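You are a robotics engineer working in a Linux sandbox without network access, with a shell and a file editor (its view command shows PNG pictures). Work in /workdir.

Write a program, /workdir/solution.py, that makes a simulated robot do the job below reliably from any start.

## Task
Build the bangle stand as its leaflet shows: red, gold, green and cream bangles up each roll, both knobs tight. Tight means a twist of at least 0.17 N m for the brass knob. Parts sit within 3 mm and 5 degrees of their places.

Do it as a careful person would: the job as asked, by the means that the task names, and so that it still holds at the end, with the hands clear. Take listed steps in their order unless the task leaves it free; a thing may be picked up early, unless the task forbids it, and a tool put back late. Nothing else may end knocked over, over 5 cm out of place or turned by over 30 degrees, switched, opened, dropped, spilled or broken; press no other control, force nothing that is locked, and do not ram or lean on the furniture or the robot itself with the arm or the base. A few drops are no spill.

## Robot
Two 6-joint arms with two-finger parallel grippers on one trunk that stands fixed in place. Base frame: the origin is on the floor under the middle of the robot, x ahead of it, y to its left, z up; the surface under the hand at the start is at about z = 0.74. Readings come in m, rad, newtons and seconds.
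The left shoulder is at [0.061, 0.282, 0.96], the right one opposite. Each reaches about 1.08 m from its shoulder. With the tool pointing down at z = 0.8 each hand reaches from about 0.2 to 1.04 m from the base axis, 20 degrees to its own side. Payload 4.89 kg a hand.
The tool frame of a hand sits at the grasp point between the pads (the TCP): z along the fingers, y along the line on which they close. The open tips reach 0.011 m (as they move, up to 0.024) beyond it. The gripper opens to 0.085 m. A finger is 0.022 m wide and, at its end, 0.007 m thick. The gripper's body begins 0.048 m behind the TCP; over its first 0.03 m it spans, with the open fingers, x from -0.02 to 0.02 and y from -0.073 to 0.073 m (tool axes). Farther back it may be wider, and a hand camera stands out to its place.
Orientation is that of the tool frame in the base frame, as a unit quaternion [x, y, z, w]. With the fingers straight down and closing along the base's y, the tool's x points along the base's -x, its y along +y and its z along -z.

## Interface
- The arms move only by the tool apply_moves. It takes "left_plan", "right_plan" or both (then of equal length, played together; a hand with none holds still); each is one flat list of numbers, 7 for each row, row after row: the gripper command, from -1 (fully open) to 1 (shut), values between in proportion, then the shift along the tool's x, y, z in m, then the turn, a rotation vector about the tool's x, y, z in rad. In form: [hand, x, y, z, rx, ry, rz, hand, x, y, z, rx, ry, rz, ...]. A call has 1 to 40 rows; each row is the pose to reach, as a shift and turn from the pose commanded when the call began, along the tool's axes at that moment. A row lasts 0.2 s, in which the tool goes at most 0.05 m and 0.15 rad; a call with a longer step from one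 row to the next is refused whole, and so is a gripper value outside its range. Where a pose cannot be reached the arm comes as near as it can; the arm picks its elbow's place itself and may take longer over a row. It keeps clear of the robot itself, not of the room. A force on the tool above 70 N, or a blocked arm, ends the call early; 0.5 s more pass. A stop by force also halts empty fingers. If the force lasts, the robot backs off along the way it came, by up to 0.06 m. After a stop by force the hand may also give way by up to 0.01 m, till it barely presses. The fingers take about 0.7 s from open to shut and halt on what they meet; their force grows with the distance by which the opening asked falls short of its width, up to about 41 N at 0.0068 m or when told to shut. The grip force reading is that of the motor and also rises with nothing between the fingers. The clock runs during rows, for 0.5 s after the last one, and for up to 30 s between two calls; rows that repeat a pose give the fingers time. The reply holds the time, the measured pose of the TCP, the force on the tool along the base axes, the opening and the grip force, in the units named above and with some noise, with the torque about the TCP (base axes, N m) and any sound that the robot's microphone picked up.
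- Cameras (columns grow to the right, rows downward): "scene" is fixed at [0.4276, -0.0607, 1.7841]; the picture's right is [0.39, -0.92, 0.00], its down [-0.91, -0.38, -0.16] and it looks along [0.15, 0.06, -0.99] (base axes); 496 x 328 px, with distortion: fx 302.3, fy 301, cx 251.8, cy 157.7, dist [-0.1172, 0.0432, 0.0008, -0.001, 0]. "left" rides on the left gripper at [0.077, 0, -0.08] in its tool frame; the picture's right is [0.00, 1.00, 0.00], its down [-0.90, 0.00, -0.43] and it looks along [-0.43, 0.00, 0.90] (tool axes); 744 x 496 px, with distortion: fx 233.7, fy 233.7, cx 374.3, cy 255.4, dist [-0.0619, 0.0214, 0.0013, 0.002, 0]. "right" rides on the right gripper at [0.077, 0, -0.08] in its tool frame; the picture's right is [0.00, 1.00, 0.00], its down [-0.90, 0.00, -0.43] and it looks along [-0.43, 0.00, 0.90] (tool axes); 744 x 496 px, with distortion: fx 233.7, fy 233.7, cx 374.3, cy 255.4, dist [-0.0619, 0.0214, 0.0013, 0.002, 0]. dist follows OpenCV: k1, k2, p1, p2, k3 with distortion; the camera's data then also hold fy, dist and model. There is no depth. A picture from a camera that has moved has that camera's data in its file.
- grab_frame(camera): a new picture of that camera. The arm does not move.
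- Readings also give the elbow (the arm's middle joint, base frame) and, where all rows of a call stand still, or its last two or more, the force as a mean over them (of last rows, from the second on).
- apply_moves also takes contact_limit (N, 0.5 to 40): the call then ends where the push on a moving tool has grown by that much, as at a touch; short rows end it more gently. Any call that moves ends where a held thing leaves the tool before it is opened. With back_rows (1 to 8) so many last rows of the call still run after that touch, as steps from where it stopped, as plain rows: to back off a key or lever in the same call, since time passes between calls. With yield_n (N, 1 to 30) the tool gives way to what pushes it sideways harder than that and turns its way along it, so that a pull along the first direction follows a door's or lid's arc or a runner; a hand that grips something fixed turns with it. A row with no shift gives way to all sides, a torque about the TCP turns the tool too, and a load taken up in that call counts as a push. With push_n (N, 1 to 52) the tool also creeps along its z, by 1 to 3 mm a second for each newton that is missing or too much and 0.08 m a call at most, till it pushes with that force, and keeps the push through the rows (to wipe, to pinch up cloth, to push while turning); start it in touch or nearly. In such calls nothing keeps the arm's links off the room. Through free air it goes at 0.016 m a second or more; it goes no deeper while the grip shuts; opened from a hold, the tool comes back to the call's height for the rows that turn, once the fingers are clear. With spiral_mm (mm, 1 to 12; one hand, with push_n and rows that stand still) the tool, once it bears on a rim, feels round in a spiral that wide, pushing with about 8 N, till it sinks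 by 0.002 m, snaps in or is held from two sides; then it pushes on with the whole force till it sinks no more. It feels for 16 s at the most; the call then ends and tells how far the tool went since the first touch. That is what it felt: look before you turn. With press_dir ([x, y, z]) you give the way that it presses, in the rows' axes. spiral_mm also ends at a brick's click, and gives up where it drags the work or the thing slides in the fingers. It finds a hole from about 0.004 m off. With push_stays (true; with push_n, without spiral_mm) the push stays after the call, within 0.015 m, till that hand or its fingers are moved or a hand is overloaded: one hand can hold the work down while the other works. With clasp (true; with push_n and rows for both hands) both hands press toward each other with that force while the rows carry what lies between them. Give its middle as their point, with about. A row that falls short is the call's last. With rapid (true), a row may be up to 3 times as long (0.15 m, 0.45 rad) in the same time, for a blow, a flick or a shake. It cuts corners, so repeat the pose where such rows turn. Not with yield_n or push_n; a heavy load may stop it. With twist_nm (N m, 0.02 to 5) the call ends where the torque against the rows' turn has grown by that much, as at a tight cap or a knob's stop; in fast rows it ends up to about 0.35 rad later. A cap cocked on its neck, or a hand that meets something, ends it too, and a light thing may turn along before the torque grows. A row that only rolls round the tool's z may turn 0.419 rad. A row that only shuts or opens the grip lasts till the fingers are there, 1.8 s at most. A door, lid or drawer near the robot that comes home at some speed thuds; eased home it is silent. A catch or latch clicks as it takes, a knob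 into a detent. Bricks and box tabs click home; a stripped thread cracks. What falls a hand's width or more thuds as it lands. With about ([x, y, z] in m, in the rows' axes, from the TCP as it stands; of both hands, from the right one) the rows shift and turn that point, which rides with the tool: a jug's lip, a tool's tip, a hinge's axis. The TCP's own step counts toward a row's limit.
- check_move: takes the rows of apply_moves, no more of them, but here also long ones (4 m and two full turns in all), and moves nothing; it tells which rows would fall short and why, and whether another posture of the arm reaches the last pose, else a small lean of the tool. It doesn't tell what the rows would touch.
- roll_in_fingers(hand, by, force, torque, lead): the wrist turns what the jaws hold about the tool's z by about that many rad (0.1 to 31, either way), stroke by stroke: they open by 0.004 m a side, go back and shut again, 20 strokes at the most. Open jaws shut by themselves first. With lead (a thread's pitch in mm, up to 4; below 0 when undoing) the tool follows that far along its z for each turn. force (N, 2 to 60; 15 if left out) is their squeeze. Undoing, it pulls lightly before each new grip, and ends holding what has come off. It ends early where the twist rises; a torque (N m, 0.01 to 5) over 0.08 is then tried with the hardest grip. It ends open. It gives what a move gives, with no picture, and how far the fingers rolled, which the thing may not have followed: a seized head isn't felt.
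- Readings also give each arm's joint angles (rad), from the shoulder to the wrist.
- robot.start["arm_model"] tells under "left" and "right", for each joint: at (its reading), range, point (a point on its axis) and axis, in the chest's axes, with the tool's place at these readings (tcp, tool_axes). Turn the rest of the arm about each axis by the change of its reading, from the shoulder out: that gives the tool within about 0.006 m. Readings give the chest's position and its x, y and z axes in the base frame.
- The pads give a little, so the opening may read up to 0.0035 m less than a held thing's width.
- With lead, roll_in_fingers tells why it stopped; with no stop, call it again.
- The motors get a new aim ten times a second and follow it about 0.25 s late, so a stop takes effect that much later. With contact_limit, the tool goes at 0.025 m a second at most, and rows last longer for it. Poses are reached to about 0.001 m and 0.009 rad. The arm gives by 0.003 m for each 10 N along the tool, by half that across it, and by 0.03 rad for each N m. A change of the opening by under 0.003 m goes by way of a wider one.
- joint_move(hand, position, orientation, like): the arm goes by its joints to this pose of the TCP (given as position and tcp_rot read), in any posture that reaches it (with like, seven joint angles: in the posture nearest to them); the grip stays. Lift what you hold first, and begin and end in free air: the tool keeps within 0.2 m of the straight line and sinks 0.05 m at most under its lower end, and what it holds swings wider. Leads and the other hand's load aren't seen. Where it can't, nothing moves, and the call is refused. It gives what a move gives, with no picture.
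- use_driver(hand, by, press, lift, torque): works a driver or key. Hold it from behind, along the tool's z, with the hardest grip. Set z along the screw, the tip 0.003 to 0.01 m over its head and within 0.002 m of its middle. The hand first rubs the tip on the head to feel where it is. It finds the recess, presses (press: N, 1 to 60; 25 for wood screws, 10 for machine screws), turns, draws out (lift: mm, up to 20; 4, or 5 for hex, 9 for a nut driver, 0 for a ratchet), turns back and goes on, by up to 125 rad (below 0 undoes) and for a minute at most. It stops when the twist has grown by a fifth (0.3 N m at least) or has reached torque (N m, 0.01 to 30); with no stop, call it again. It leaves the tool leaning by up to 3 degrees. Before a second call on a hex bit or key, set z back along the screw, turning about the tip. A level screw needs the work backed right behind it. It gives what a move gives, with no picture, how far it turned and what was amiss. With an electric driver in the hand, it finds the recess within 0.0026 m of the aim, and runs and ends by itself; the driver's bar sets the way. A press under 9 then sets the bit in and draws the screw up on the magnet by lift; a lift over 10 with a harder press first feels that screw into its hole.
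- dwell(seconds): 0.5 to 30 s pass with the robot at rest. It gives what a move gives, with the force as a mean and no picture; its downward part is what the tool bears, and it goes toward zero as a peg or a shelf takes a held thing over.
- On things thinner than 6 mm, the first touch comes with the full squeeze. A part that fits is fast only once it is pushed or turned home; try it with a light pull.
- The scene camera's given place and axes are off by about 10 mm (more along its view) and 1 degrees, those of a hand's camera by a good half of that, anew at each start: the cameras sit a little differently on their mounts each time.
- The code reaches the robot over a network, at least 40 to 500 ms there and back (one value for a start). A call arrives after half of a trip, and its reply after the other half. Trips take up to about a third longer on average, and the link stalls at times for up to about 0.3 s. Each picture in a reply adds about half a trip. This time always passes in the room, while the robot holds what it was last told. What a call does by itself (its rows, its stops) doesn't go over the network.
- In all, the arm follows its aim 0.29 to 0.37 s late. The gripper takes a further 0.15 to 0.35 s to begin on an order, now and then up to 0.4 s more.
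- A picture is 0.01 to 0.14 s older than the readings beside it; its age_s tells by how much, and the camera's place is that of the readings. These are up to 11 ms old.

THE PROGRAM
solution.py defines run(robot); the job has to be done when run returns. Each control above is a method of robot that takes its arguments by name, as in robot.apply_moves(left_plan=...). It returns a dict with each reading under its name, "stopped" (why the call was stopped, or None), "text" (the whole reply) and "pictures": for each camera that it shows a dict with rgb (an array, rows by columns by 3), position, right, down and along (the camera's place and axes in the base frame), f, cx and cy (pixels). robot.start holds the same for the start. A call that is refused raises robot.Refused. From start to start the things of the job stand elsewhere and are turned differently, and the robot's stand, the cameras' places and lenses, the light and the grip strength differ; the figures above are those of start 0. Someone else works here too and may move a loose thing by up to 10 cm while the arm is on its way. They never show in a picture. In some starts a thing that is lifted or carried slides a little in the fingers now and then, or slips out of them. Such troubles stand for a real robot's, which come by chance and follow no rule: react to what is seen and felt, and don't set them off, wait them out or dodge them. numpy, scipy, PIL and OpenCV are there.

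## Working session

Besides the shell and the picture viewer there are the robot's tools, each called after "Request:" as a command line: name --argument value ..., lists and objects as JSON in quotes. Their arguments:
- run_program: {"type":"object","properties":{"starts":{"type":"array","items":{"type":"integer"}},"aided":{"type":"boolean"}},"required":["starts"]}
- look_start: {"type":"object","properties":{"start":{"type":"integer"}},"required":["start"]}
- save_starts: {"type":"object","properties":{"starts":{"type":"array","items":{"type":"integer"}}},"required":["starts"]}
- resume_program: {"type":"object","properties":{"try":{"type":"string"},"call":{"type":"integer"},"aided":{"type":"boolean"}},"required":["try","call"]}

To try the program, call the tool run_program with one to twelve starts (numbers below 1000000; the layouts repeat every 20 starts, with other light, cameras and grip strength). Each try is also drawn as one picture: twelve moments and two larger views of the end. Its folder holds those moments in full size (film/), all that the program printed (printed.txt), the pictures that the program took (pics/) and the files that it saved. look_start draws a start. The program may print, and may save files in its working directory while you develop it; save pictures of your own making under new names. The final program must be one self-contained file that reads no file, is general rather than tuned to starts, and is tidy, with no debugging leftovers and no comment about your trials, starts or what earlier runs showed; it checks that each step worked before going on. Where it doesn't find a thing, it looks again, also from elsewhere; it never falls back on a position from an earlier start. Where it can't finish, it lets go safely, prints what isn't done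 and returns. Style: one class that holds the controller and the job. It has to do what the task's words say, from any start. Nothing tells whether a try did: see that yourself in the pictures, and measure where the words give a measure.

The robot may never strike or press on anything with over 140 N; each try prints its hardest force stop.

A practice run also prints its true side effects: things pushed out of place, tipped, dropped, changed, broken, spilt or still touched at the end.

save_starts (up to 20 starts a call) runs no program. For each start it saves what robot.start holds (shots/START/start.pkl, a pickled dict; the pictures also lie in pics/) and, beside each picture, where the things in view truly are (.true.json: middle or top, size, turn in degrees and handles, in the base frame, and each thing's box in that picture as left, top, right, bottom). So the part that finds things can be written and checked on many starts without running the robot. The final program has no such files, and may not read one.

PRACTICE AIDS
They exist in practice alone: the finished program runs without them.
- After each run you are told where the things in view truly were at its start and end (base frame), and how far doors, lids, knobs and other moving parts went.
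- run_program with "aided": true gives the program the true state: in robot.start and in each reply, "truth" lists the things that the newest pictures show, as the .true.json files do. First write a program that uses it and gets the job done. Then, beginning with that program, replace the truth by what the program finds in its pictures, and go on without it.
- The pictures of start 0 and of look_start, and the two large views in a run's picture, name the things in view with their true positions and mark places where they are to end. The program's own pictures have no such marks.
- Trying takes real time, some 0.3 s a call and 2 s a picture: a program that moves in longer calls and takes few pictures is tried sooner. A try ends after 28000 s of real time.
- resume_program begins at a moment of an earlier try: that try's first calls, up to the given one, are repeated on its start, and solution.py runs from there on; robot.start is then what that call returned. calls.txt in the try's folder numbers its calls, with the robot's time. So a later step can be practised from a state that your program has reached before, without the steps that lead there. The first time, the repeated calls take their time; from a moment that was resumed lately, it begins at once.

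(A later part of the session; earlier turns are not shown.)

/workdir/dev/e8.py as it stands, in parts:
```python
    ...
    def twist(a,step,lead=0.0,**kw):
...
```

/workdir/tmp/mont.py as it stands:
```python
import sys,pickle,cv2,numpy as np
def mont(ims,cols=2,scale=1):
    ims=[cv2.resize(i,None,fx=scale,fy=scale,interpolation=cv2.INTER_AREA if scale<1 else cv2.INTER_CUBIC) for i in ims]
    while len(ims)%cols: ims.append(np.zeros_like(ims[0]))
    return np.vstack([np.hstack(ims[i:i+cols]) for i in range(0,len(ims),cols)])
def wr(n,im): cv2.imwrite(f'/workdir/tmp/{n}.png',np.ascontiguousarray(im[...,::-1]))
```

```bash
cd /workdir; mkdir -p src; cat > src/a_head.py <<'E'
"""Builds the bangle stand: two rolls, four colours of bangles, the bar and two tight knobs.

Everything is measured with the hand cameras, which are first calibrated on the speckles of the
granite base.  Positions are in the robot's base axes, with heights counted from the table top.
"""
from types import SimpleNamespace as Record

import cv2
import numpy as np
from scipy.optimize import least_squares
from scipy.spatial.transform import Rotation

UP = np.array([0.0, 0.0, 1.0])
LEVEL = Rotation.identity()

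# The robot.
TABLE_HEIGHT = 0.74
CAMERA_PLACE = np.array([0.077, 0.0, -0.08])
CAMERA_TURN = Rotation.from_euler("xyz", [-25.5, 0, 90], degrees=True)
FULL_GAP = 0.085

# The stand.
BASE_TOP = 0.022
ROD_TOP = 0.124
ROD_OFFSET = 0.052
COLOURS = ("red", "gold", "green", "cream")


# ---------------------------------------------------------------------------------- shapes, poses

def solid(profile, core=(0.0, 0.0), bore=0.0, holes=(0.0,)):
    """A body made of (radius, height) rings round a rectangular core, with holes along its x."""
    angles = (np.arange(48) + 0.5) * np.pi / 24
    circle = np.c_[np.cos(angles), np.sin(angles)]
    rings = [np.c_[r * circle + np.sign(circle) * core, np.full(48, z)] for r, z in profile]
    return Record(rings=rings, circle=circle, core=np.array(core), bore=bore,
                  holes=holes if bore else (), half=profile[-1][1],
                  radius=max(r for r, _ in profile))


SHAPES = {
    "base": solid([(0.020, -0.011), (0.020, 0.011)], core=(0.080, 0.026)),
    "rod": solid([(0.0035, -0.051), (0.0035, 0.0505), (0.003, 0.051)]),
    "roll": solid([(0.0245, -0.039), (0.0245, 0.027), (0.019, 0.039)], bore=0.0045),
    "bangle": solid([(0.0305, -0.007), (0.0305, 0.007)], bore=0.027),
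    "bar": solid([(0.012, -0.006), (0.012, 0.006)], core=(0.062, 0.002), bore=0.0045,
                 holes=(-ROD_OFFSET, ROD_OFFSET)),
    "knob": solid([(0.0085, -0.011), (0.0132, -0.003), (0.0132, 0.008), (0.0105, 0.011)]),
}


def pose(centre, rot=LEVEL):
    return Record(centre=np.array(centre, float), rot=rot)


def about_z(angle):
    return Rotation.from_rotvec(angle * UP)


def heading(rot):
    x, y, _ = rot.apply([1.0, 0.0, 0.0])
    return np.arctan2(y, x)


def wrap(angle, period=2 * np.pi):
    return (angle + period / 2) % period - period / 2


def to_world(frame, points):
    return frame.centre + np.asarray(points, float) @ frame.rot.as_matrix().T


def to_frame(frame, points):
    return (np.asarray(points, float) - frame.centre) @ frame.rot.as_matrix()


def compose(outer, inner):
    return pose(to_world(outer, inner.centre), outer.rot * inner.rot)


def relative(outer, other):
    return pose(to_frame(outer, other.centre), outer.rot.inv() * other.rot)


def nudged(frame, twist):
    return pose(frame.centre + twist[:3], Rotation.from_rotvec(twist[3:]) * frame.rot)


def ramp(value, low, high):
    return np.clip((value - low) / (high - low), 0, 1)


def pointing_down(yaw=0.0, pitch=0.0, roll=0.0):
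    """Tool orientation; at yaw 0 the camera is on the robot's side, and pitch leans away from it."""
    return Rotation.from_euler("ZYX", [yaw, -pitch, roll]) * Rotation.from_quat([0, 1, 0, 0])

E
cat > src/b_vision.py <<'E'

# ---------------------------------------------------------------------------------------- cameras

def make_view(shot, calibration):
    """Places a picture.  The calibration holds corrections to mount, lens and table height."""
    tool = pose(shot.tool.centre - calibration[9] * UP, shot.tool.rot)
    lens = shot.lens + np.r_[calibration[[6, 6, 7, 8]], np.zeros(4)]
    camera = compose(tool, pose(CAMERA_PLACE + calibration[:3],
                                CAMERA_TURN * Rotation.from_rotvec(calibration[3:6])))
    return Record(rgb=shot.rgb, tone=shot.tone, gap=shot.gap, tool=tool, camera=camera, lens=lens,
                  edges=None)


def pinhole(view, points):
    local = to_frame(view.camera, points)
    return local[..., :2] / np.maximum(local[..., 2:], 1e-3)


def project(view, points):
    fx, fy, cx, cy, k1, k2, p1, p2 = view.lens
    a, b = np.moveaxis(np.clip(pinhole(view, points), -3, 3), -1, 0)
    r2 = a * a + b * b
    gain = 1 + k1 * r2 + k2 * r2 * r2
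    return np.stack([fx * (a * gain + 2 * p1 * a * b + p2 * (r2 + 2 * a * a)) + cx,
                     fy * (b * gain + p1 * (r2 + 2 * b * b) + 2 * p2 * a * b) + cy], -1)


def read_pixels(image, pixels, how=cv2.INTER_LINEAR):
    where = np.float32(pixels if pixels.ndim == 3 else pixels[None])
    values = cv2.remap(image, where, None, how, borderMode=cv2.BORDER_REPLICATE)
    return values if pixels.ndim == 3 else values[0]


def sample(view, image, points, how=cv2.INTER_LINEAR):
    return read_pixels(image, project(view, points), how)


def in_sight(view, points):
    """Which points lie inside the picture and are not behind the gripper."""
    pixels = project(view, points)
    rows, columns = view.rgb.shape[:2]
    clear = ((pixels > 3) & (pixels < [columns - 4, rows - 4])).all(-1)
    eye = to_frame(view.tool, view.camera.centre)
    low = clear & (pixels[..., 1] > 0.5 * rows)
    rays = to_frame(view.tool, points[low]) - eye + 1e-9
    half, tip = view.gap / 2, finger_reach(view.gap)
    boxes = [((-0.04, -0.05, -0.15), (0.04, 0.05, -0.05))]
    for side in (-1, 1):
        boxes += [((-0.012, side * half, -0.03), (0.012, side * (half + 0.012), tip + 0.001)),
                  ((-0.021, side * (half - 0.01), -0.08), (0.021, side * (half + 0.03), -0.02))]
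    blocked = np.zeros(len(rays), bool)
    for corners in boxes:
        hits = (np.array(corners)[:, None] - eye) / rays
        blocked |= hits.min(0).max(-1) < np.minimum(hits.max(0).min(-1), 1)
    clear[low] = ~blocked
    return clear


def finger_reach(gap):
    """How far the finger tips stand beyond the tool's grasp point."""
    return 0.024 - 0.013 * (gap / FULL_GAP) ** 2.5


def plane_grid(frame, half_x, half_y, step):
    """Points on the frame's xy plane; columns run along its x and rows along its y."""
    x, y = np.meshgrid(*(np.arange(-round(h / step), round(h / step) + 1) * step
                         for h in (half_x, half_y)))
    return to_world(frame, np.dstack([x, y, 0 * x]))


def log_tone(rgb):
    """Per pixel: redness and blueness against green, and brightness, all as logarithms."""
    log = np.log(cv2.GaussianBlur(np.float32(rgb), (0, 0), 0.7) + 6)
    return np.dstack([log[..., 0] - log[..., 1], log[..., 2] - log[..., 1], log.mean(2)])


def table_tone(tone, guess=None):
    """The most common tone in the upper part of a picture, which is that of the table."""
    tones = tone[:280:3, ::3].reshape(-1, 3)
    middle = np.median(tones, axis=0) if guess is None else guess
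    for radius in (0.15, 0.1, 0.07):
        near = np.hypot(*(tones - middle)[:, :2].T) < radius
        if near.mean() > 0.05:
            middle = np.median(tones[near], axis=0)
    return middle


def evidence(tone, kind):
    """From 0 to 1: how much a tone, taken relative to the table's, looks like a kind of thing."""
    red, blue = tone[..., 0], tone[..., 1]
    if kind == "roll":
        return ramp(blue, 0.3, 0.5) * ramp(red, 0.0, 0.1)
    if kind in ("knob", "rod"):
        return ramp(-blue, 0.2, 0.5) * ramp(red, -0.3, -0.15)
    if kind == "bar":
        return ramp(red + 0.6 * blue, 0.06, 0.18) * ramp(-blue, -0.55, -0.4)
    if kind == "base":
        return ramp(blue, 0.1, 0.2) * ramp(-red, 0.0, 0.08)
    return ramp(np.hypot(1.3 * red, blue), 0.07, 0.17)


# ------------------------------------------------------------------------------- fitting outlines

def edge_maps(view):
    """Colour gradients relative to the local brightness, and their strength in 8 directions."""
    if view.edges is None:
        image = cv2.GaussianBlur(np.float32(view.rgb), (0, 0), 0.8)
        level = cv2.GaussianBlur(image, (0, 0), 5) + 10
        mix = np.float32([[1 / 3, 1 / 3, 1 / 3], [1, -1, 0], [0, -1, 1]])
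        gx, gy = (cv2.transform(cv2.Sobel(image, -1, *order, scale=1 / 8) / level, mix)
                  for order in ((1, 0), (0, 1)))
        xx, xy, yy = ((a * b).sum(2) for a, b in ((gx, gx), (gx, gy), (gy, gy)))
        angles = np.arange(8, dtype=np.float32)[:, None, None] * np.float32(np.pi / 8)
        cos, sin = np.cos(angles), np.sin(angles)
        strength = np.sqrt(np.maximum(xx * cos * cos + 2 * xy * cos * sin + yy * sin * sin, 0))
        strength = np.maximum(strength - 0.7 * np.roll(strength, 4, axis=0), 0)
        view.edges = Record(gx=gx, gy=gy, response=strength / (strength + 0.05))
    return view.edges


def outline(view, shape, frame):
    """Visible edge points of a shape in its own frame, with their normals in the picture.

    The normals of the silhouette, which is flagged, point outward.
    """
    eye = to_frame(frame, view.camera.centre)
    cloud = np.vstack(shape.rings)
    hull = cv2.convexHull(np.float32(pinhole(view, to_world(frame, cloud))), returnPoints=False)
    loops = [("silhouette", cloud[hull.ravel()])]
    near = np.sign(eye[2]) * shape.half
    if abs(eye[2]) > shape.half + 0.005:
        loops.append(("face", shape.rings[-1 if near > 0 else 0]))
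        for x in shape.holes:
            ring = shape.bore * shape.circle + [x, 0]
            loops.append(("hole", np.c_[ring, np.full(len(ring), near)]))
            if shape.bore > shape.half:
                loops.append(("foot", np.c_[ring, np.full(len(ring), -near)]))
    border = np.float32(project(view, to_world(frame, loops[0][1])))
    spacing = max(2.0, cv2.arcLength(border, True) / 110)
    found = []
    for name, loop in loops:
        loop = np.vstack([loop, loop[:1]])
        steps = np.linalg.norm(np.diff(project(view, to_world(frame, loop)), axis=0), axis=1)
        length = np.r_[0, np.cumsum(steps)]
        marks = np.arange(0, length[-1], 2.0 if name == "hole" and shape.bore < 0.01 else spacing)
        points, ahead, behind = (
            np.stack([np.interp((marks + shift) % length[-1], length, c) for c in loop.T], -1)
            for shift in (0, 1, -1))
        along = project(view, to_world(frame, ahead)) - project(view, to_world(frame, behind))
        normals = along[:, ::-1] * [1, -1] / (np.linalg.norm(along, axis=1, keepdims=True) + 1e-9)
        keep = in_sight(view, to_world(frame, points))
        if name == "face":
            keep &= [cv2.pointPolygonTest(border, tuple(p), True) > 2
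                     for p in project(view, to_world(frame, points))]
        if name == "foot":
            mouth = points + (eye - points) * 2 * near / (eye[2] + near)
            keep &= np.hypot(*mouth[:, :2].T) < shape.bore - 0.001
        found.append((points[keep], normals[keep], np.full(keep.sum(), name == "silhouette")))
    return [np.concatenate(column) for column in zip(*found)]


def outline_motion(view, shape, frame, moves):
    """The outline's pixels and normals, and how the pixels shift with each of the moves."""
    points, normals, _ = outline(view, shape, frame)
    pixels = project(view, to_world(frame, points))
    shifts = [(project(view, to_world(nudged(frame, 0.01 * move), points)) - pixels) / 0.01
              for move in moves]
    return pixels, normals, np.stack(shifts, -1)


def edge_offsets(view, pixels, normals):
    """Distance along each normal to the nearest clear edge, and that edge's weight."""
    edges, steps = edge_maps(view), np.arange(-3, 3.1, 0.5)
    line = pixels[:, None] + steps[:, None] * normals[:, None]
    across = sum(read_pixels(g, line, cv2.INTER_CUBIC) * normals[:, None, axis, None]
                 for axis, g in enumerate((edges.gx, edges.gy)))
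    strength = np.linalg.norm(across, axis=2)
    before, middle, after = strength[:, :-2], strength[:, 1:-1], strength[:, 2:]
    peaks = np.where((middle > before) & (middle >= after), ramp(middle, 0.012, 0.06), 0)
    best = np.arange(len(pixels)), np.argmax(peaks * np.exp(-steps[1:-1] ** 2 / 4), axis=1)
    bend = np.minimum(before - 2 * middle + after, -1e-9)[best]
    fine = np.clip(0.25 * (before - after)[best] / bend, -0.5, 0.5)
    return steps[1:-1][best[1]] + fine, peaks[best]


def fit_outline(views, shape, frame, moves):
    """Fits a shape to the edges in the views, searching within plus or minus each of the moves.

    Returns its pose and the share of the outline that lies on edges.
    """
    moves = np.array(moves, float)
    seen = [(view, *outline_motion(view, shape, frame, moves)) for view in views]
    seen = [item for item in seen if len(item[1]) >= 10]
    if not seen:
        return frame, 0.0
    travel = np.max([np.linalg.norm(shifts, axis=1).max(0) for *_, shifts in seen], axis=0)
    counts = np.minimum(np.ceil(travel / 1.2), 13).astype(int)
    trials = np.stack(np.meshgrid(*(np.linspace(-1, 1, 2 * n + 1) for n in counts)), -1)
    trials = np.float32(trials.reshape(-1, len(moves)))
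    merit = -0.03 * (trials ** 2).sum(1)
    for view, pixels, normals, shifts in seen:
        response = edge_maps(view).response
        direction = np.round(np.arctan2(normals[:, 1], normals[:, 0]) * 8 / np.pi).astype(int) % 8
        x, y = (np.clip(np.float32(pixels[:, axis] + 0.5) + trials @ np.float32(shifts[:, axis].T),
                        0, response.shape[2 - axis] - 1).astype(np.int32) for axis in (0, 1))
        merit = merit + response[direction, y, x].mean(1) / len(seen)
    frame = nudged(frame, trials[np.argmax(merit)] @ moves)
    support = 0.0
    for tolerance in (2.0, 1.5, 1.0, 1.0):
        rows = []
        for view, *_ in seen:
            pixels, normals, shifts = outline_motion(view, shape, frame, moves)
            if len(pixels):
                rows.append((np.einsum("na,nak->nk", normals, shifts),
                             *edge_offsets(view, pixels, normals)))
        if not rows:
            return frame, 0.0
        slopes, offsets, weights = (np.concatenate(column) for column in zip(*rows))
        step = np.zeros(len(moves))
        for _ in range(4):
            trust = weights / (1 + ((offsets - slopes @ step) / tolerance) ** 2) ** 2
            step = np.linalg.solve(slopes.T @ (slopes * trust[:, None]) + np.eye(len(moves)),
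                                   slopes.T @ (offsets * trust))
        frame = nudged(frame, step @ moves)
        support = np.mean(weights * (np.abs(offsets - slopes @ step) < 1.2))
    return frame, support


def table_moves(shift, turn=0.0):
    """Moves of a thing that rests on a level surface."""
    moves = [[shift, 0, 0, 0, 0, 0], [0, shift, 0, 0, 0, 0]]
    return moves + [[0, 0, 0, 0, 0, turn]] if turn else moves


# ------------------------------------------------------------------------------- the granite base

def speckles(view, points, step):
    grey = cv2.cvtColor(np.float32(sample(view, view.rgb, points, cv2.INTER_CUBIC)),
                        cv2.COLOR_RGB2GRAY)
    return cv2.GaussianBlur(grey, (0, 0), 0.0007 / step) - cv2.GaussianBlur(grey, (0, 0), 0.004 / step)


def best_match(image, template):
    """Correlation of the best match and its offset from the image's middle, in pixels."""
    scores = cv2.matchTemplate(image, template, cv2.TM_CCOEFF_NORMED)
    _, best, _, (x, y) = cv2.minMaxLoc(scores)
    if not (0 < x < scores.shape[1] - 1 and 0 < y < scores.shape[0] - 1):
        return 0.0, np.zeros(3)
    fine = [0.5 * (a - c) / min(a - 2 * b + c, -1e-9)
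            for a, b, c in (scores[y, x - 1:x + 2], scores[y - 1:y + 2, x])]
    return best, np.array([x - scores.shape[1] // 2 + fine[0], y - scores.shape[0] // 2 + fine[1], 0])


def match_granite(view, template, frame, shift, turns, step=0.001):
    """Finds the pose of the granite's top face from a template of its speckles."""
    half_y, half_x = np.array(template.shape) // 2 * step + shift
    best = 0.0, frame
    for turn in turns:
        trial = pose(frame.centre, about_z(turn) * frame.rot)
        image = speckles(view, plane_grid(trial, half_x, half_y, step), step)
        score, offset = best_match(image, template)
        if score > best[0]:
            best = score, pose(to_world(trial, offset * step), trial.rot)
    return best


def footprint_filter(shape, yaw, step, margin):
    """Kernel that takes the mean over a shape's footprint less that over a band round it."""
    size = shape.radius + shape.core.max() + margin + 0.012
    local = plane_grid(pose([0, 0, 0], about_z(-yaw)), size, size, step)[..., :2]
    distance = np.linalg.norm(np.maximum(np.abs(local) - shape.core, 0), axis=-1) - shape.radius
    inside, outside = distance < 0, (distance > margin) & (distance < margin + 0.01)
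    if shape.bore > shape.half:
        inside, outside = inside & (distance > -0.004), outside | (distance < -0.015)
    return np.float32(inside / inside.sum() - outside / outside.sum())


def find_base(view):
    """The likeliest pose of the granite's top face in a view, with a score up to 1."""
    step = 0.002
    points = plane_grid(pose([*view.camera.centre[:2], BASE_TOP]), 0.4, 0.5, step)
    tone = sample(view, view.tone, points)
    grain = cv2.blur(np.abs(tone[..., 2] - cv2.blur(tone[..., 2], (5, 5))), (5, 5))
    granite = np.float32(evidence(tone, "base") * ramp(grain, 0.02, 0.07) * in_sight(view, points))
    found = []
    for yaw in np.radians(np.arange(0, 180, 4)):
        scores = cv2.filter2D(granite, -1, footprint_filter(SHAPES["base"], yaw, step, 0.008))
        _, score, _, (x, y) = cv2.minMaxLoc(scores)
        found.append((score, pose(points[y, x], about_z(yaw))))
    return max(found, key=lambda item: item[0])


def granite_marks(views, reference, top, shift, turns):
    """Follows a grid of small granite patches from the reference view through all views."""
    step, half, slack = 0.0005, 20, 10
    marks = np.array([[30 * i, 28 * j, 0] for i in range(-5, 6) for j in range(-2, 3)])
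    whole = speckles(reference, plane_grid(top, 0.08, 0.032, 0.001), 0.001)
    sharp = speckles(reference, plane_grid(top, 0.1, 0.05, step), step)
    corners = marks[:, :2] + np.array(sharp.shape[::-1]) // 2

    def window(image, x, y, size):
        return image[y - size:y + size + 1, x - size:x + size + 1]

    sightings = []
    for view in views:
        score, there = match_granite(view, whole, top, shift, turns)
        image = speckles(view, plane_grid(there, 0.1, 0.05, step), step)
        scores, offsets = zip(*(best_match(window(image, x, y, half + slack),
                                           window(sharp, x, y, half)) for x, y in corners))
        good = np.flatnonzero((np.array(scores) > 0.7) & (score > 0.25))
        sightings.append((good, project(view, to_world(there, (marks + offsets) * step))[good]))
    return to_world(top, marks * step), sightings


def calibrate(shots):
    """Fits the calibration to pictures of the base; the first of them shows it well.

    Returns the calibration and the pose of the granite's top face, or None.
    """
    calibration = np.zeros(10)
    doubt = np.array([0.02] * 3 + [0.03] * 3 + [1, 1, 1, 0.02])
    for shift, turns in ((0.05, np.radians(np.arange(-8, 9, 2))), (0.015, [0]), (0.005, [0])):
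        views = [make_view(shot, calibration) for shot in shots]
        _, top = find_base(views[0])
        marks, sightings = granite_marks(views, views[0], top, shift, turns)
        if sum(len(good) >= 15 for good, _ in sightings) < 6:
            return None

        def residuals(values):
            points = marks + np.c_[values[10:].reshape(-1, 2), np.zeros(len(marks))]
            misses = [(project(make_view(shot, values[:10]), points[good]) - pixels).ravel()
                      for shot, (good, pixels) in zip(shots, sightings)]
            return np.concatenate(misses + [0.3 * values[:10] / doubt, values[10:]])

        result = least_squares(residuals, np.r_[calibration, np.zeros(2 * len(marks))],
                               loss="soft_l1", f_scale=0.3, x_scale="jac", max_nfev=25)
        calibration = result.x[:10]
    return (calibration, top) if np.median(np.abs(result.fun)) < 0.25 else None


def measure_stand(views, top):
    """Refines the pose of the granite's top face, so that the rods stand on its x axis."""
    slab, _ = fit_outline(views, SHAPES["base"], pose(top.centre - BASE_TOP / 2 * UP, top.rot),
                          table_moves(0.006, 0.06))
    rods = []
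    for side in (-1, 1):
        middle = to_world(slab, [side * ROD_OFFSET, 0, ROD_TOP / 2])
        rod, support = fit_outline(views, SHAPES["rod"], pose(middle), table_moves(0.002))
        if support < 0.4:
            return None
        rods.append(rod.centre[:2])
    span = rods[1] - rods[0]
    if abs(np.hypot(*span) - 2 * ROD_OFFSET) > 0.002:
        return None
    return pose([*np.mean(rods, axis=0), BASE_TOP], about_z(np.arctan2(span[1], span[0])))

E
cat > tmp/data.py <<'E'
import sys,time; sys.path.insert(0,'/workdir/tmp')
from mont import *
exec(open('/workdir/src/a_head.py').read()+open('/workdir/src/b_vision.py').read()+(open('/workdir/src/c_parts.py').read() if __import__('os').path.exists('/workdir/src/c_parts.py') else ''))
np.set_printoptions(suppress=True,linewidth=200)
def shots_of(L,h):
    Ls=[l for l in L if l['hand']==h]
    Rp=[Rotation.from_matrix(np.array([l['pic']['right'],l['pic']['down'],l['pic']['along']]).T)*CAMERA_TURN.inv() for l in Ls]
    tp=np.array([np.array(l['pic']['position'])-R.apply(CAMERA_PLACE) for l,R in zip(Ls,Rp)])
    dR=Rotation.from_rotvec(np.median([(Rotation.from_quat(l['last'][h+'_tcp_rot'])*b.inv()).as_rotvec() for l,b in zip(Ls,Rp)],0))
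    dt=np.median(np.array([l['last'][h+'_position'] for l in Ls])-tp,0)
    out=[];ref=None
    for l,R,t in zip(Ls,Rp,tp):
        p=l['pic']; tone=log_tone(p['rgb']); tt=table_tone(tone,ref)
        if ref is None: ref=tt
        out.append(Record(rgb=p['rgb'],tone=tone-tt,tt=tt,gap=l['last'][h+'_finger_gap'],tool=pose(t+dt-TABLE_HEIGHT*UP,dR*R),lens=np.array([p['f'],p['fy'],p['cx']-0.5,p['cy']-0.5,*p['dist'][:4]]),tag=l['tag'],truth=l['truth']))
    return out
def draw(v,shape,fr,im=None,sc=4,half=60):
    c=project(v,fr.centre); x0,y0=(c-half).astype(int)
    if im is None:
        im=cv2.warpAffine(v.rgb,np.float32([[sc,0,(0.5-x0)*sc-0.5],[0,sc,(0.5-y0)*sc-0.5]]),(2*half*sc,2*half*sc),flags=cv2.INTER_CUBIC)
        im=(255*(im/255.)**0.75).astype(np.uint8)
    P,n,s=outline(v,shape,fr)
    for p in project(v,to_world(fr,P)): cv2.circle(im,tuple(np.round((p-[x0,y0]+0.5)*sc-0.5).astype(int)),1,(0,255,255),-1)
    return im
E
cat > tmp/t1.py <<'E'
exec(open('tmp/data.py').read())
C={}
for s in range(20,30):
    L=pickle.load(open(f'runs/012_start{s}/log.pkl','rb'))
    B=[t for t in L[2]['truth'] if t['name']=='granite base'][0]
    for h in ['left','right']:
        S=shots_of(L,h); t0=time.time()
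        fb=[find_base(make_view(x,np.zeros(10))) for x in S[:2]]
        r=calibrate([S[2]]+S[:2]+S[3:])
        if r is None: print(s,h,'FAIL'); continue
        cal,top=r; V=[make_view(x,cal) for x in S[2:]]; st=measure_stand(V,top)
        C[s,h]=cal,st
        print(s,h[0],'find',[(round(a,2),int(np.hypot(*(b.centre[:2]-B['centre'][:2]))*1e3)) for a,b in fb],'cal',(cal[:3]*1e3).round(1),cal[6:9].round(1),round(cal[9]*1e3,1),'stand',None if st is None else (((st.centre[:2]-B['centre'][:2])*1e3).round(2),round(wrap(np.degrees(heading(st.rot))-B['yaw'],180),2)),'tt',np.ptp([x.tt for x in S],axis=0).round(2),round(time.time()-t0,1))
pickle.dump(C,open('tmp/cal012.pkl','wb'))
E
python tmp/t1.py
```

```text
20 l find [(0.5, 2), (0.79, 6)] cal [  0.1  -1.9 -10. ] [0.6 0.3 0.3] 0.1 stand (array([0.3 , 0.13]), np.float64(-0.06)) tt [0.01 0.03 0.17] 5.6
20 r find [(0.46, 2), (0.64, 0)] cal [-4.2  4.8  2.2] [0.1 0.3 0.6] -0.3 stand (array([0.32, 0.13]), np.float64(-0.06)) tt [0.07 0.04 0.16] 5.1
21 l find [(0.87, 5), (0.75, 4)] cal [-2.2 -3.1  8. ] [ 0.2 -0.3  0.6] 0.2 stand (array([0.5 , 0.43]), np.float64(-0.1)) tt [0.02 0.03 0.16] 5.8
21 r find [(0.71, 7), (0.67, 6)] cal [-5.5 -0.1  0.2] [-0.1 -0.1 -0.4] 0.1 stand (array([0.34, 0.35]), np.float64(-0.08)) tt [0.01 0.02 0.14] 5.8
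22 l find [(0.88, 10), (0.3, 270)] cal [-2.2  1.8 -5.8] [-0.3 -0.6 -0.3] 0.5 stand (array([ 0.09, -0.55]), np.float64(0.1)) tt [0.02 0.03 0.22] 5.5
22 r find [(0.91, 5), (0.29, 702)] cal [0.6 2.1 9. ] [ 0.1  0.  -0.2] 0.7 stand (array([ 0.09, -0.6 ]), np.float64(0.07)) tt [0.01 0.03 0.15] 5.0
23 l find [(0.85, 3), (0.86, 4)] cal [ 0.2 -4.5 -0.2] [ 0.2 -0.3  0.2] -0.3 stand (array([ 0.26, -0.29]), np.float64(0.19)) tt [0.01 0.03 0.17] 4.9
23 r find [(0.84, 5), (0.82, 9)] cal [ 3.1 -4.1 -2. ] [0.4 0.2 0.4] 0.1 stand (array([ 0.39, -0.39]), np.float64(0.23)) tt [0.01 0.03 0.17] 5.3
24 l find [(0.81, 11), (0.53, 35)] cal [  8.1  -5.7 -10.9] [-0.1  0.2 -0.4] 0.0 stand (array([-0.52, -0.02]), np.float64(0.0)) tt [0.01 0.03 0.16] 5.9
24 r find [(0.83, 2), (0.29, 267)] cal [-0.2 -0.8 -0.4] [ 0.1 -0.3 -0.7] 0.2 stand (array([-0.45, -0.22]), np.float64(0.13)) tt [0.01 0.02 0.23] 5.1
25 l find [(0.56, 7), (0.77, 13)] cal [-3.9 -1.7 16.1] [ 0.   0.2 -0.2] 0.0 stand (array([-0.28, -0.37]), np.float64(-0.33)) tt [0.02 0.03 0.19] 5.7
25 r find [(0.49, 8), (0.77, 4)] cal [-3.3  0.7 -7.2] [0.2 0.1 0.2] -0.4 stand (array([-0.29, -0.19]), np.float64(-0.43)) tt [0.02 0.04 0.19] 5.7
26 l find [(0.4, 32), (0.84, 4)] cal [ 1.  -3.4  0.2] [-0.7 -0.5  0.5] 0.3 stand (array([0.19, 0.1 ]), np.float64(-0.28)) tt [0.02 0.03 0.2 ] 5.0
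26 r find [(0.23, 461), (0.78, 8)] cal [ 5.  -1.3 -5.4] [-1.  -0.1 -0.8] 0.4 stand (array([ 0.3, -0.1]), np.float64(-0.35)) tt [0.01 0.03 0.16] 5.3
27 l find [(0.85, 7), (0.35, 277)] cal [ 2.9 -2.2 -1.2] [-0.6  0.  -0.1] 0.2 stand (array([-0.04,  0.54]), np.float64(-0.25)) tt [0.02 0.03 0.2 ] 5.5
27 r find [(0.89, 8), (0.31, 268)] cal [-1.3  2.6 -0.6] [0.2 0.1 0.6] -0.2 stand (array([-0.06,  0.51]), np.float64(-0.34)) tt [0.01 0.02 0.12] 6.6
28 l find [(0.67, 10), (0.72, 6)] cal [-1.6 -3.4  0.8] [ 0.4 -0.4  0.8] -0.5 stand (array([0.29, 0.11]), np.float64(0.09)) tt [0.02 0.03 0.18] 5.7
28 r find [(0.64, 17), (0.63, 8)] cal [ -0.2   0.8 -10.5] [0.3 0.1 0.5] 0.1 stand (array([0.55, 0.2 ]), np.float64(0.04)) tt [0.01 0.03 0.14] 5.9
29 l find [(0.74, 5), (0.65, 3)] cal [0.5 0.7 6.5] [ 1.  -0.3  1.2] -0.3 stand (array([-0.39,  0.23]), np.float64(-0.41)) tt [0.02 0.04 0.18] 5.8
29 r find [(0.81, 6), (0.55, 4)] cal [-2.6  1.6  2. ] [ 0.   0.2 -0.2] 0.0 stand (array([-0.33,  0.31]), np.float64(-0.4)) tt [0.02 0.03 0.16] 5.0
```

```bash
cd /workdir; cat > src/c_parts.py <<'E'

# -------------------------------------------------------------------------------- the loose parts

def propose(view, kind, around, reach):
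    """Rough poses where parts of a kind may stand upright on the table, the likeliest first."""
    shape, step = SHAPES[kind], 0.002
    ground = plane_grid(pose([*around[:2], 0]), reach, reach, step)
    levels = {"roll": (0.003, 0.066), "knob": (0.008, 0.019)}.get(kind, (0.003, 0.011))
    likeness = np.min([evidence(sample(view, view.tone, ground + z * UP), kind) for z in levels], 0)
    likeness = np.float32(likeness * in_sight(view, ground + shape.half * UP))
    yaws = np.radians(np.arange(0, 180, 6)) if kind == "bar" else [0.0]
    scores = np.array([cv2.filter2D(likeness, -1, footprint_filter(shape, yaw, step, 0.005))
                       for yaw in yaws])
    best = scores.max(0)
    rows, columns = np.nonzero((best > 0.25) & (best == cv2.dilate(best, np.ones((13, 13)))))
    order = np.argsort(-best[rows, columns])[:16 if kind == "bangle" else 6]
    return [pose(ground[y, x] + shape.half * UP, about_z(yaws[scores[:, y, x].argmax()]))
            for y, x in zip(rows[order], columns[order])]


def tones_beside(view, shape, frame):
    """Tones just inside and just outside a shape's silhouette."""
    points, normals, silhouette = outline(view, shape, frame)
    if silhouette.sum() < 10:
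        return None
    pixels = project(view, to_world(frame, points[silhouette]))
    scale = view.lens[0] / np.linalg.norm(frame.centre - view.camera.centre)
    inward = scale * (0.0017 if shape.bore > shape.half else 0.004)
    return [read_pixels(view.tone, pixels + shift * normals[silhouette])
            for shift in (-inward, 2 + scale * 0.004)]


def bangle_colours(view, frame):
    """How much a bangle's rim and inner wall look like each of the four colours."""
    shape = SHAPES["bangle"]
    eye = to_frame(frame, view.camera.centre)
    near = np.sign(eye[2]) * shape.half
    far_side = shape.circle[shape.circle @ eye[:2] < -0.5 * np.hypot(*eye[:2])]
    points = to_world(frame, np.vstack(
        [np.c_[0.0287 * shape.circle, np.full(len(shape.circle), near)]]
        + [np.c_[shape.bore * far_side, np.full(len(far_side), z * near)] for z in (0.5, 0, -0.3)]))
    points = points[in_sight(view, points)]
    if len(points) < 10:
        return np.zeros(4)
    red, blue, _ = sample(view, view.tone, points).T
    vivid = [ramp(np.percentile(red, 75), 0.1, 0.35),
             ramp(np.percentile(-blue, 75), 0.12, 0.35),
             ramp(np.percentile(-red, 75), 0.17, 0.35)]
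    vivid[1] *= 1 - max(vivid[0], vivid[2]) / 2
    return np.array(vivid + [1 - max(vivid)])


def judge_part(view, kind, frame, support):
    """From 0 to 1: how surely a fitted outline is a whole part of this kind."""
    tones = tones_beside(view, SHAPES[kind], frame)
    if tones is None:
        return 0.0
    inside, outside = tones
    whole = in_sight(view, to_world(frame, np.vstack(SHAPES[kind].rings))).mean()
    contrast = evidence(inside, kind).mean() - evidence(outside, kind).mean()
    on_table = 1 - evidence(outside, "anything").mean()
    return support * ramp(contrast, 0, 0.5) * ramp(on_table, 0.15, 0.4) * ramp(whole, 0.6, 0.95)


def find_parts(view, kind, around, reach):
    """The parts of a kind that stand upright on the table within reach of a point."""
    parts = []
    for guess in propose(view, kind, around, reach):
        moves = table_moves(0.006, 0.1 if kind == "bar" else 0)
        frame, support = fit_outline([view], SHAPES[kind], guess, moves)
        score = judge_part(view, kind, frame, support)
        if score > 0.2:
            colours = bangle_colours(view, frame) if kind == "bangle" else np.zeros(4)
            parts.append(Record(kind=kind, pose=frame, score=score, colours=colours))
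    return parts

E
cat > tmp/t2.py <<'E'
exec(open('tmp/data.py').read())
C=pickle.load(open('tmp/cal012.pkl','rb'))
NAME={'bangle':'bangle','roll':'flocked roll','knob':'brass knob','bar':'carrying bar'}
good={k:[] for k in NAME}; bad={k:[] for k in NAME}; ims=[]; miss=[]; cols=[]
for s in map(int,sys.argv[1:]):
    L=pickle.load(open(f'runs/012_start{s}/log.pkl','rb'))
    T=max((l['truth'] for l in L),key=lambda t:sum(x['name'] in NAME.values() for x in t)); best={}
    t0=time.time()
    for h in ['left','right']:
        S=shots_of(L,h)
        for x in S[:3]:
            v=make_view(x,C[s,h][0])
            for k in NAME:
                TT=[t for t in T if t['name']==NAME[k]]
                for p in find_parts(v,k,v.camera.centre+[0.05,0,0],0.32):
                    d=[np.hypot(*(p.pose.centre[:2]-t['centre'][:2])) for t in TT]; i=int(np.argmin(d))
                    if d[i]<0.01:
                        good[k].append((p.score,d[i]*1e3)); best[k,i]=max(best.get((k,i),0),p.score)
                        if k=='bangle': cols.append((i//2,*p.colours))
                        if d[i]>0.0025: ims.append(draw(v,SHAPES[k],p.pose,sc=2,half=50))
                    else:
                        bad[k].append((s,round(p.score,2),p.pose.centre[:2].round(2).tolist())); ims.append(draw(v,SHAPES[k],p.pose,sc=2,half=50))
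    print(s,round(time.time()-t0,1),{k:[round(float(best.get((k,i),0)),2) for i in range(8 if k=='bangle' else 1 if k=='bar' else 2)] for k in NAME})
for k in NAME:
    print(k,len(good[k]),np.percentile(good[k],[5,50,95,100],axis=0).T.round(2).tolist(),[(a,float(b),c) for a,b,c in bad[k]])
cols=np.array(cols)
for i in range(4):
    c=cols[cols[:,0]==i,1:]; print(COLOURS[i],len(c),c.mean(0).round(2),c[:,i].min().round(2),(c.argmax(1)!=i).sum())
if ims: wr('a',mont(ims[:45],9))
E
python tmp/t2.py 20 21 22 23 24 25 26 27 28 29
```

```text
20 4.0 {'bangle': [0.9, 0.92, 0.91, 0.86, 0.91, 0.88, 0.91, 0.82], 'roll': [1.0, 0.99], 'knob': [1.0, 1.0], 'bar': [1.0]}
21 4.2 {'bangle': [0.82, 0.95, 0.89, 0.94, 0.88, 0.86, 1.0, 0.82], 'roll': [1.0, 1.0], 'knob': [1.0, 1.0], 'bar': [0.99]}
22 4.0 {'bangle': [0.92, 0.88, 0.97, 0.98, 0.85, 0.86, 0.81, 0.89], 'roll': [1.0, 1.0], 'knob': [0.96, 1.0], 'bar': [1.0]}
23 4.1 {'bangle': [0.8, 0.91, 0.97, 0.92, 0.94, 0.95, 0.82, 1.0], 'roll': [1.0, 1.0], 'knob': [1.0, 1.0], 'bar': [1.0]}
24 4.2 {'bangle': [0.96, 0.88, 0.95, 0.93, 0.91, 0.85, 0.89, 0.91], 'roll': [1.0, 0.99], 'knob': [1.0, 1.0], 'bar': [1.0]}
25 4.0 {'bangle': [0.93, 0.88, 0.88, 0.99, 0.94, 0.88, 0.92, 0.9], 'roll': [1.0, 0.97], 'knob': [1.0, 1.0], 'bar': [1.0]}
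26 4.1 {'bangle': [0.88, 0.91, 0.91, 0.86, 0.95, 0.9, 0.86, 0.9], 'roll': [0.98, 0.97], 'knob': [1.0, 0.97], 'bar': [1.0]}
27 4.0 {'bangle': [0.96, 0.87, 0.95, 0.89, 0.92, 0.94, 0.86, 0.92], 'roll': [0.99, 0.98], 'knob': [1.0, 0.97], 'bar': [1.0]}
28 4.0 {'bangle': [0.86, 0.97, 0.96, 0.95, 0.91, 0.84, 0.92, 0.96], 'roll': [1.0, 1.0], 'knob': [0.94, 1.0], 'bar': [1.0]}
29 4.3 {'bangle': [0.84, 0.82, 0.97, 0.88, 0.86, 0.95, 0.82, 0.92], 'roll': [0.98, 0.99], 'knob': [1.0, 1.0], 'bar': [1.0]}
bangle 260 [[0.65, 0.85, 0.95, 1.0], [0.09, 0.57, 3.88, 5.93]] [(20, 0.35, [0.56, 0.28]), (20, 0.47, [0.7, 0.12]), (20, 0.29, [0.53, 0.3]), (20, 0.3, [0.85, -0.19]), (20, 0.37, [0.71, -0.01]), (20, 0.45, [0.7, 0.13]), (20, 0.22, [0.82, -0.16]), (20, 0.31, [0.63, -0.43]), (20, 0.26, [0.54, -0.42]), (20, 0.33, [0.83, -0.14]), (20, 0.21, [0.71, 0.0]), (20, 0.22, [0.66, -0.0]), (20, 0.3, [0.53, 0.3]), (20, 0.49, [0.71, -0.01]), (20, 0.21, [0.82, -0.16]), (20, 0.47, [0.7, 0.13]), (21, 0.26, [0.77, 0.12]), (21, 0.22, [0.53, 0.42]), (21, 0.51, [0.66, 0.02]), (21, 0.6, [0.63, 0.02]), (21, 0.2, [0.63, 0.33]), (21, 0.34, [0.77, 0.1]), (21, 0.22, [0.78, -0.02]), (21, 0.24, [0.79, 0.32]), (21, 0.24, [0.69, 0.53]), (21, 0.33, [0.65, 0.02]), (21, 0.31, [0.8, 0.15]), (21, 0.57, [0.66, 0.03]), (21, 0.58, [0.64, -0.11]), (21, 0.32, [0.78, -0.01]), (21, 0.3, [0.77, 0.13]), (21, 0.41, [0.6, -0.11]), (21, 0.44, [0.62, 0.03]), (21, 0.41, [0.63, 0.04]), (21, 0.37, [0.64, -0.11]), (21, 0.29, [0.78, 0.03]), (21, 0.25, [0.77, 0.13]), (21, 0.36, [0.66, 0.03]), (21, 0.44, [0.64, -0.11]), (21, 0.28, [0.78, -0.01]), (21, 0.37, [0.6, -0.11]), (21, 0.3, [0.63, 0.04]), (22, 0.23, [0.65, 0.48]), (22, 0.22, [0.68, 0.27]), (22, 0.2, [0.48, 0.38]), (22, 0.44, [0.47, -0.06]), (22, 0.4, [0.61, -0.06]), (22, 0.24, [0.58, 0.28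]), (22, 0.24, [0.74, 0.27]), (22, 0.32, [0.66, -0.25]), (22, 0.27, [0.71, -0.12]), (22, 0.42, [0.46, -0.06]), (22, 0.28, [0.75, -0.12]), (22, 0.43, [0.46, -0.09]), (22, 0.42, [0.61, -0.09]), (22, 0.36, [0.61, -0.05]), (22, 0.27, [0.8, -0.21]), (22, 0.41, [0.67, -0.23]), (22, 0.3, [0.63, -0.23]), (22, 0.25, [0.71, -0.11]), (22, 0.34, [0.61, -0.05]), (22, 0.39, [0.47, -0.09]), (22, 0.42, [0.61, -0.08]), (22, 0.54, [0.47, -0.05]), (22, 0.3, [0.61, -0.22]), (22, 0.36, [0.7, -0.09]), (22, 0.34, [0.66, -0.25]), (22, 0.28, [0.63, -0.23]), (22, 0.29, [0.71, -0.12]), (22, 0.51, [0.46, -0.06]), (22, 0.51, [0.46, -0.09]), (22, 0.29, [0.8, -0.2]), (22, 0.3, [0.61, -0.05]), (22, 0.46, [0.61, -0.09]), (23, 0.25, [0.73, 0.51]), (23, 0.22, [0.64, 0.1]), (23, 0.32, [0.65, -0.06]), (23, 0.48, [0.62, -0.05]), (23, 0.66, [0.68, 0.09]), (23, 0.3, [0.76, 0.06]), (23, 0.21, [0.79, 0.37]), (23, 0.37, [0.63, 0.09]), (23, 0.29, [0.8, 0.1]), (23, 0.42, [0.67, 0.1]), (23, 0.54, [0.65, -0.05]), (23, 0.29, [0.77, 0.09]), (23, 0.39, [0.61, -0.04]), (23, 0.33, [0.58, -0.48]), (23, 0.46, [0.62, -0.03]), (23, 0.46, [0.81, -0.26]), (23, 0.24, [0.64, -0.04]), (23, 0.32, [0.8, 0.1]), (23, 0.59, [0.67, 0.09]), (23, 0.54, [0.65, -0.05]), (23, 0.27, [0.77, 0.09]), (23, 0.47, [0.61, -0.04]), (23, 0.21, [0.81, -0.27]), (24, 0.26, [0.6, -0.07]), (24, 0.48, [0.61, 0.07]), (24, 0.42, [0.57, -0.07]), (24, 0.46, [0.6, 0.07]), (24, 0.28, [0.69, -0.01]), (24, 0.22, [0.74, 0.51]), (24, 0.39, [0.73, 0.03]), (24, 0.37, [0.72, -0.16]), (24, 0.48, [0.61, 0.08]), (24, 0.44, [0.61, -0.07]), (24, 0.4, [0.57, -0.07]), (24, 0.34, [0.73, -0.12]), (24, 0.27, [0.69, -0.13]), (24, 0.34, [0.57, -0.06]), (24, 0.32, [0.61, 0.08]), (24, 0.41, [0.61, -0.06]), (24, 0.4, [0.57, 0.08]), (24, 0.3, [0.68, -0.11]), (24, 0.42, [0.73, 0.03]), (24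, 0.33, [0.72, -0.16]), (24, 0.56, [0.6, -0.07]), (24, 0.53, [0.61, 0.08]), (24, 0.41, [0.57, -0.07]), (25, 0.33, [0.64, 0.37]), (25, 0.25, [0.61, 0.34]), (25, 0.25, [0.69, 0.13]), (25, 0.35, [0.68, -0.02]), (25, 0.43, [0.73, 0.12]), (25, 0.31, [0.82, 0.08]), (25, 0.26, [0.72, 0.12]), (25, 0.25, [0.77, 0.42]), (25, 0.38, [0.68, 0.12]), (25, 0.37, [0.72, 0.13]), (25, 0.3, [0.81, 0.11]), (25, 0.37, [0.68, -0.02]), (25, 0.22, [0.63, -0.44]), (25, 0.43, [0.63, -0.48]), (25, 0.29, [0.68, -0.01]), (25, 0.25, [0.84, 0.12]), (25, 0.51, [0.72, 0.13]), (25, 0.52, [0.72, -0.02]), (26, 0.22, [0.53, -0.0]), (26, 0.3, [0.73, 0.14]), (26, 0.22, [0.9, 0.04]), (26, 0.56, [0.76, 0.13]), (26, 0.35, [0.72, -0.01]), (26, 0.28, [0.76, -0.17]), (26, 0.24, [0.75, -0.01]), (26, 0.46, [0.76, 0.14]), (26, 0.29, [0.89, 0.08]), (26, 0.39, [0.72, -0.01]), (26, 0.24, [0.68, -0.43]), (26, 0.34, [0.68, -0.48]), (26, 0.26, [0.59, -0.43]), (26, 0.25, [0.79, -0.13]), (26, 0.32, [0.74, -0.12]), (26, 0.34, [0.76, 0.01]), (26, 0.23, [0.9, -0.46]), (26, 0.32, [0.72, 0.01]), (26, 0.28, [0.76, -0.17]), (26, 0.47, [0.76, -0.01]), (26, 0.42, [0.76, 0.14]), (26, 0.25, [0.89, 0.07]), (26, 0.2, [0.53, -0.01]), (26, 0.35, [0.72, -0.01]), (27, 0.2, [0.65, 0.48]), (27, 0.2, [0.48, 0.38]), (27, 0.39, [0.6, -0.06]), (27, 0.24, [0.56, -0.04]), (27, 0.23, [0.58, 0.28]), (27, 0.27, [0.74, 0.26]), (27, 0.34, [0.72, -0.24]), (27, 0.33, [0.74, -0.07]), (27, 0.42, [0.6, -0.04]), (27, 0.55, [0.57, -0.19]), (27, 0.34, [0.71, -0.07]), (27, 0.26, [0.69, -0.22]), (27, 0.46, [0.53, -0.18]), (27, 0.42, [0.73, -0.22]), (27, 0.3, [0.69, -0.22]), (27, 0.47, [0.6, -0.05]), (27, 0.44, [0.53, -0.18]), (27, 0.29, [0.57, -0.19]), (27, 0.52, [0.56, -0.04]), (27, 0.39, [0.68, -0.21]), (27, 0.32, [0.7, -0.04]), (27, 0.24, [0.7, -0.07]), (27, 0.34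, [0.72, -0.24]), (27, 0.32, [0.74, -0.07]), (27, 0.6, [0.6, -0.05]), (27, 0.57, [0.57, -0.19]), (27, 0.27, [0.69, -0.22]), (27, 0.31, [0.71, -0.07]), (27, 0.43, [0.53, -0.18]), (28, 0.38, [0.69, 0.07]), (28, 0.25, [0.65, 0.08]), (28, 0.46, [0.58, -0.07]), (28, 0.2, [0.58, 0.33]), (28, 0.29, [0.63, 0.06]), (28, 0.22, [0.64, 0.53]), (28, 0.23, [0.72, -0.01]), (28, 0.2, [0.74, 0.46]), (28, 0.32, [0.66, 0.11]), (28, 0.39, [0.57, -0.03]), (28, 0.5, [0.58, -0.07]), (28, 0.39, [0.72, -0.04]), (28, 0.39, [0.72, -0.0]), (28, 0.44, [0.57, -0.03]), (28, 0.2, [0.65, 0.09]), (28, 0.44, [0.76, -0.35]), (28, 0.35, [0.72, -0.0]), (28, 0.31, [0.66, 0.1]), (28, 0.41, [0.58, -0.07]), (28, 0.39, [0.72, -0.04]), (28, 0.37, [0.72, -0.0]), (29, 0.26, [0.67, 0.43]), (29, 0.26, [0.63, -0.02]), (29, 0.38, [0.6, -0.02]), (29, 0.41, [0.64, 0.13]), (29, 0.39, [0.81, 0.34]), (29, 0.25, [0.62, 0.13]), (29, 0.31, [0.63, -0.02]), (29, 0.33, [0.63, 0.14]), (29, 0.38, [0.63, -0.01]), (29, 0.33, [0.85, 0.38]), (29, 0.39, [0.6, -0.01]), (29, 0.35, [0.59, 0.13]), (29, 0.41, [0.75, -0.27]), (29, 0.22, [0.52, -0.43]), (29, 0.23, [0.52, -0.48]), (29, 0.22, [0.44, -0.42]), (29, 0.25, [0.71, -0.26]), (29, 0.37, [0.6, -0.0]), (29, 0.34, [0.64, -0.01]), (29, 0.26, [0.69, 0.06]), (29, 0.52, [0.69, -0.26]), (29, 0.36, [0.63, 0.14]), (29, 0.51, [0.63, -0.01]), (29, 0.23, [0.85, 0.38])]
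roll 94 [[0.83, 0.98, 1.0, 1.0], [0.13, 0.52, 0.86, 1.12]] [(29, 0.44, [0.79, 0.32]), (29, 0.44, [0.79, 0.32]), (29, 0.44, [0.79, 0.32])]
knob 68 [[0.81, 0.97, 1.0, 1.0], [0.21, 0.61, 1.38, 5.8]] [(20, 0.26, [0.75, 0.07]), (21, 0.38, [0.72, 0.08]), (21, 0.31, [0.69, -0.04]), (22, 0.3, [0.5, 0.5]), (22, 0.31, [0.65, -0.01]), (23, 0.27, [0.71, -0.1]), (24, 0.21, [0.63, -0.13]), (24, 0.34, [0.64, 0.0]), (24, 0.38, [0.65, 0.0]), (27, 0.26, [0.5, 0.5]), (27, 0.28, [0.63, -0.02]), (29, 0.28, [0.69, 0.09]), (29, 0.25, [0.68, -0.07]), (29, 0.51, [0.69, 0.08])]
bar 38 [[0.78, 0.99, 1.0, 1.0], [0.17, 0.52, 0.97, 1.25]] [(20, 0.35, [0.56, 0.48]), (21, 0.4, [0.51, 0.38]), (21, 0.26, [0.61, 0.33]), (22, 0.41, [0.46, 0.33]), (23, 0.77, [0.48, -0.1]), (24, 0.21, [0.56, 0.52]), (24, 0.44, [0.46, 0.43]), (24, 0.22, [0.5, 0.11]), (25, 0.37, [0.56, 0.48]), (27, 0.41, [0.46, 0.33]), (28, 0.41, [0.46, 0.38]), (29, 0.46, [0.46, 0.48])]
red 62 [0.99 0.   0.   0.01] 0.18 1
gold 66 [0.45 0.77 0.   0.23] 0.59 2
green 68 [0.   0.24 0.96 0.04] 0.66 0
cream 64 [0. 0. 0. 1.] 1.0 0
```

```bash
cd /workdir; python - <<'E'
import re
s=open('src/c_parts.py').read()
s=s.replace('''    on_table = 1 - evidence(outside, "anything").mean()
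''','''    on_table = 1 - evidence(outside, "anything").mean()
    if kind == "bangle":
        hole = sample(view, view.tone, plane_grid(frame, 0.009, 0.009, 0.003))
        contrast = min(contrast, 1 - evidence(hole, "anything").mean())
''')
s=s.replace('''    vivid = [ramp(np.percentile(red, 75), 0.1, 0.35),''','''    vivid = [ramp(np.percentile(red + np.minimum(blue, 0), 75), 0.05, 0.25),''')
s=s.replace('''    vivid[1] *= 1 - max(vivid[0], vivid[2]) / 2''','''    vivid[1] *= 1 - vivid[2]''')
open('src/c_parts.py','w').write(s)
s=open('tmp/t2.py').read()
s=s.replace("; ims.append(draw(v,SHAPES[k],p.pose,sc=2,half=50))\n    print","\n    print").replace("sc=2,half=50","sc=4,half=36")
s=s.replace("[(a,float(b),c) for a,b,c in bad[k]]","len(bad[k]),sorted([(float(b),a,c) for a,b,c in bad[k]])[-4:]").replace("mont(ims[:45],9)","mont(ims[:18],6)")
s=s.replace("    print(s,round(time.time()-t0,1),{k:[round(float(best.get((k,i),0)),2) for i in range(8 if k=='bangle' else 1 if k=='bar' else 2)] for k in NAME})","    print(s,{k:min(round(float(best.get((k,i),0)),2) for i in range(8 if k=='bangle' else 1 if k=='bar' else 2)) for k in NAME},end=' ')")
open('tmp/t2.py','w').write(s)
E
python tmp/t2.py 20 21 22 23 24 25 26 27 28 29
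```

```text
20 {'bangle': 0.82, 'roll': 0.99, 'knob': 1.0, 'bar': 1.0} 21 {'bangle': 0.82, 'roll': 1.0, 'knob': 1.0, 'bar': 0.99} 22 {'bangle': 0.81, 'roll': 1.0, 'knob': 0.96, 'bar': 1.0} 23 {'bangle': 0.8, 'roll': 1.0, 'knob': 1.0, 'bar': 1.0} 24 {'bangle': 0.85, 'roll': 0.99, 'knob': 1.0, 'bar': 1.0} 25 {'bangle': 0.88, 'roll': 0.97, 'knob': 1.0, 'bar': 1.0} 26 {'bangle': 0.86, 'roll': 0.97, 'knob': 0.97, 'bar': 1.0} 27 {'bangle': 0.86, 'roll': 0.98, 'knob': 0.97, 'bar': 1.0} 28 {'bangle': 0.84, 'roll': 1.0, 'knob': 0.94, 'bar': 1.0} 29 {'bangle': 0.82, 'roll': 0.98, 'knob': 1.0, 'bar': 1.0} bangle 260 [[0.65, 0.85, 0.95, 1.0], [0.09, 0.57, 3.88, 5.93]] 36 [(0.34, 29, [0.63, -0.01]), (0.36, 27, [0.6, -0.05]), (0.37, 23, [0.67, 0.09]), (0.43, 25, [0.63, -0.48])]
roll 94 [[0.83, 0.98, 1.0, 1.0], [0.13, 0.52, 0.86, 1.12]] 3 [(0.44, 29, [0.79, 0.32]), (0.44, 29, [0.79, 0.32]), (0.44, 29, [0.79, 0.32])]
knob 68 [[0.81, 0.97, 1.0, 1.0], [0.21, 0.61, 1.38, 5.8]] 14 [(0.34, 24, [0.64, 0.0]), (0.38, 21, [0.72, 0.08]), (0.38, 24, [0.65, 0.0]), (0.51, 29, [0.69, 0.08])]
bar 38 [[0.78, 0.99, 1.0, 1.0], [0.17, 0.52, 0.97, 1.25]] 12 [(0.41, 28, [0.46, 0.38]), (0.44, 24, [0.46, 0.43]), (0.46, 29, [0.46, 0.48]), (0.77, 23, [0.48, -0.1])]
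red 62 [0.99 0.   0.   0.01] 0.47 1
gold 66 [0.   0.99 0.   0.01] 0.59 0
green 68 [0.   0.   0.96 0.04] 0.66 0
cream 64 [0. 0. 0. 1.] 1.0 0
```

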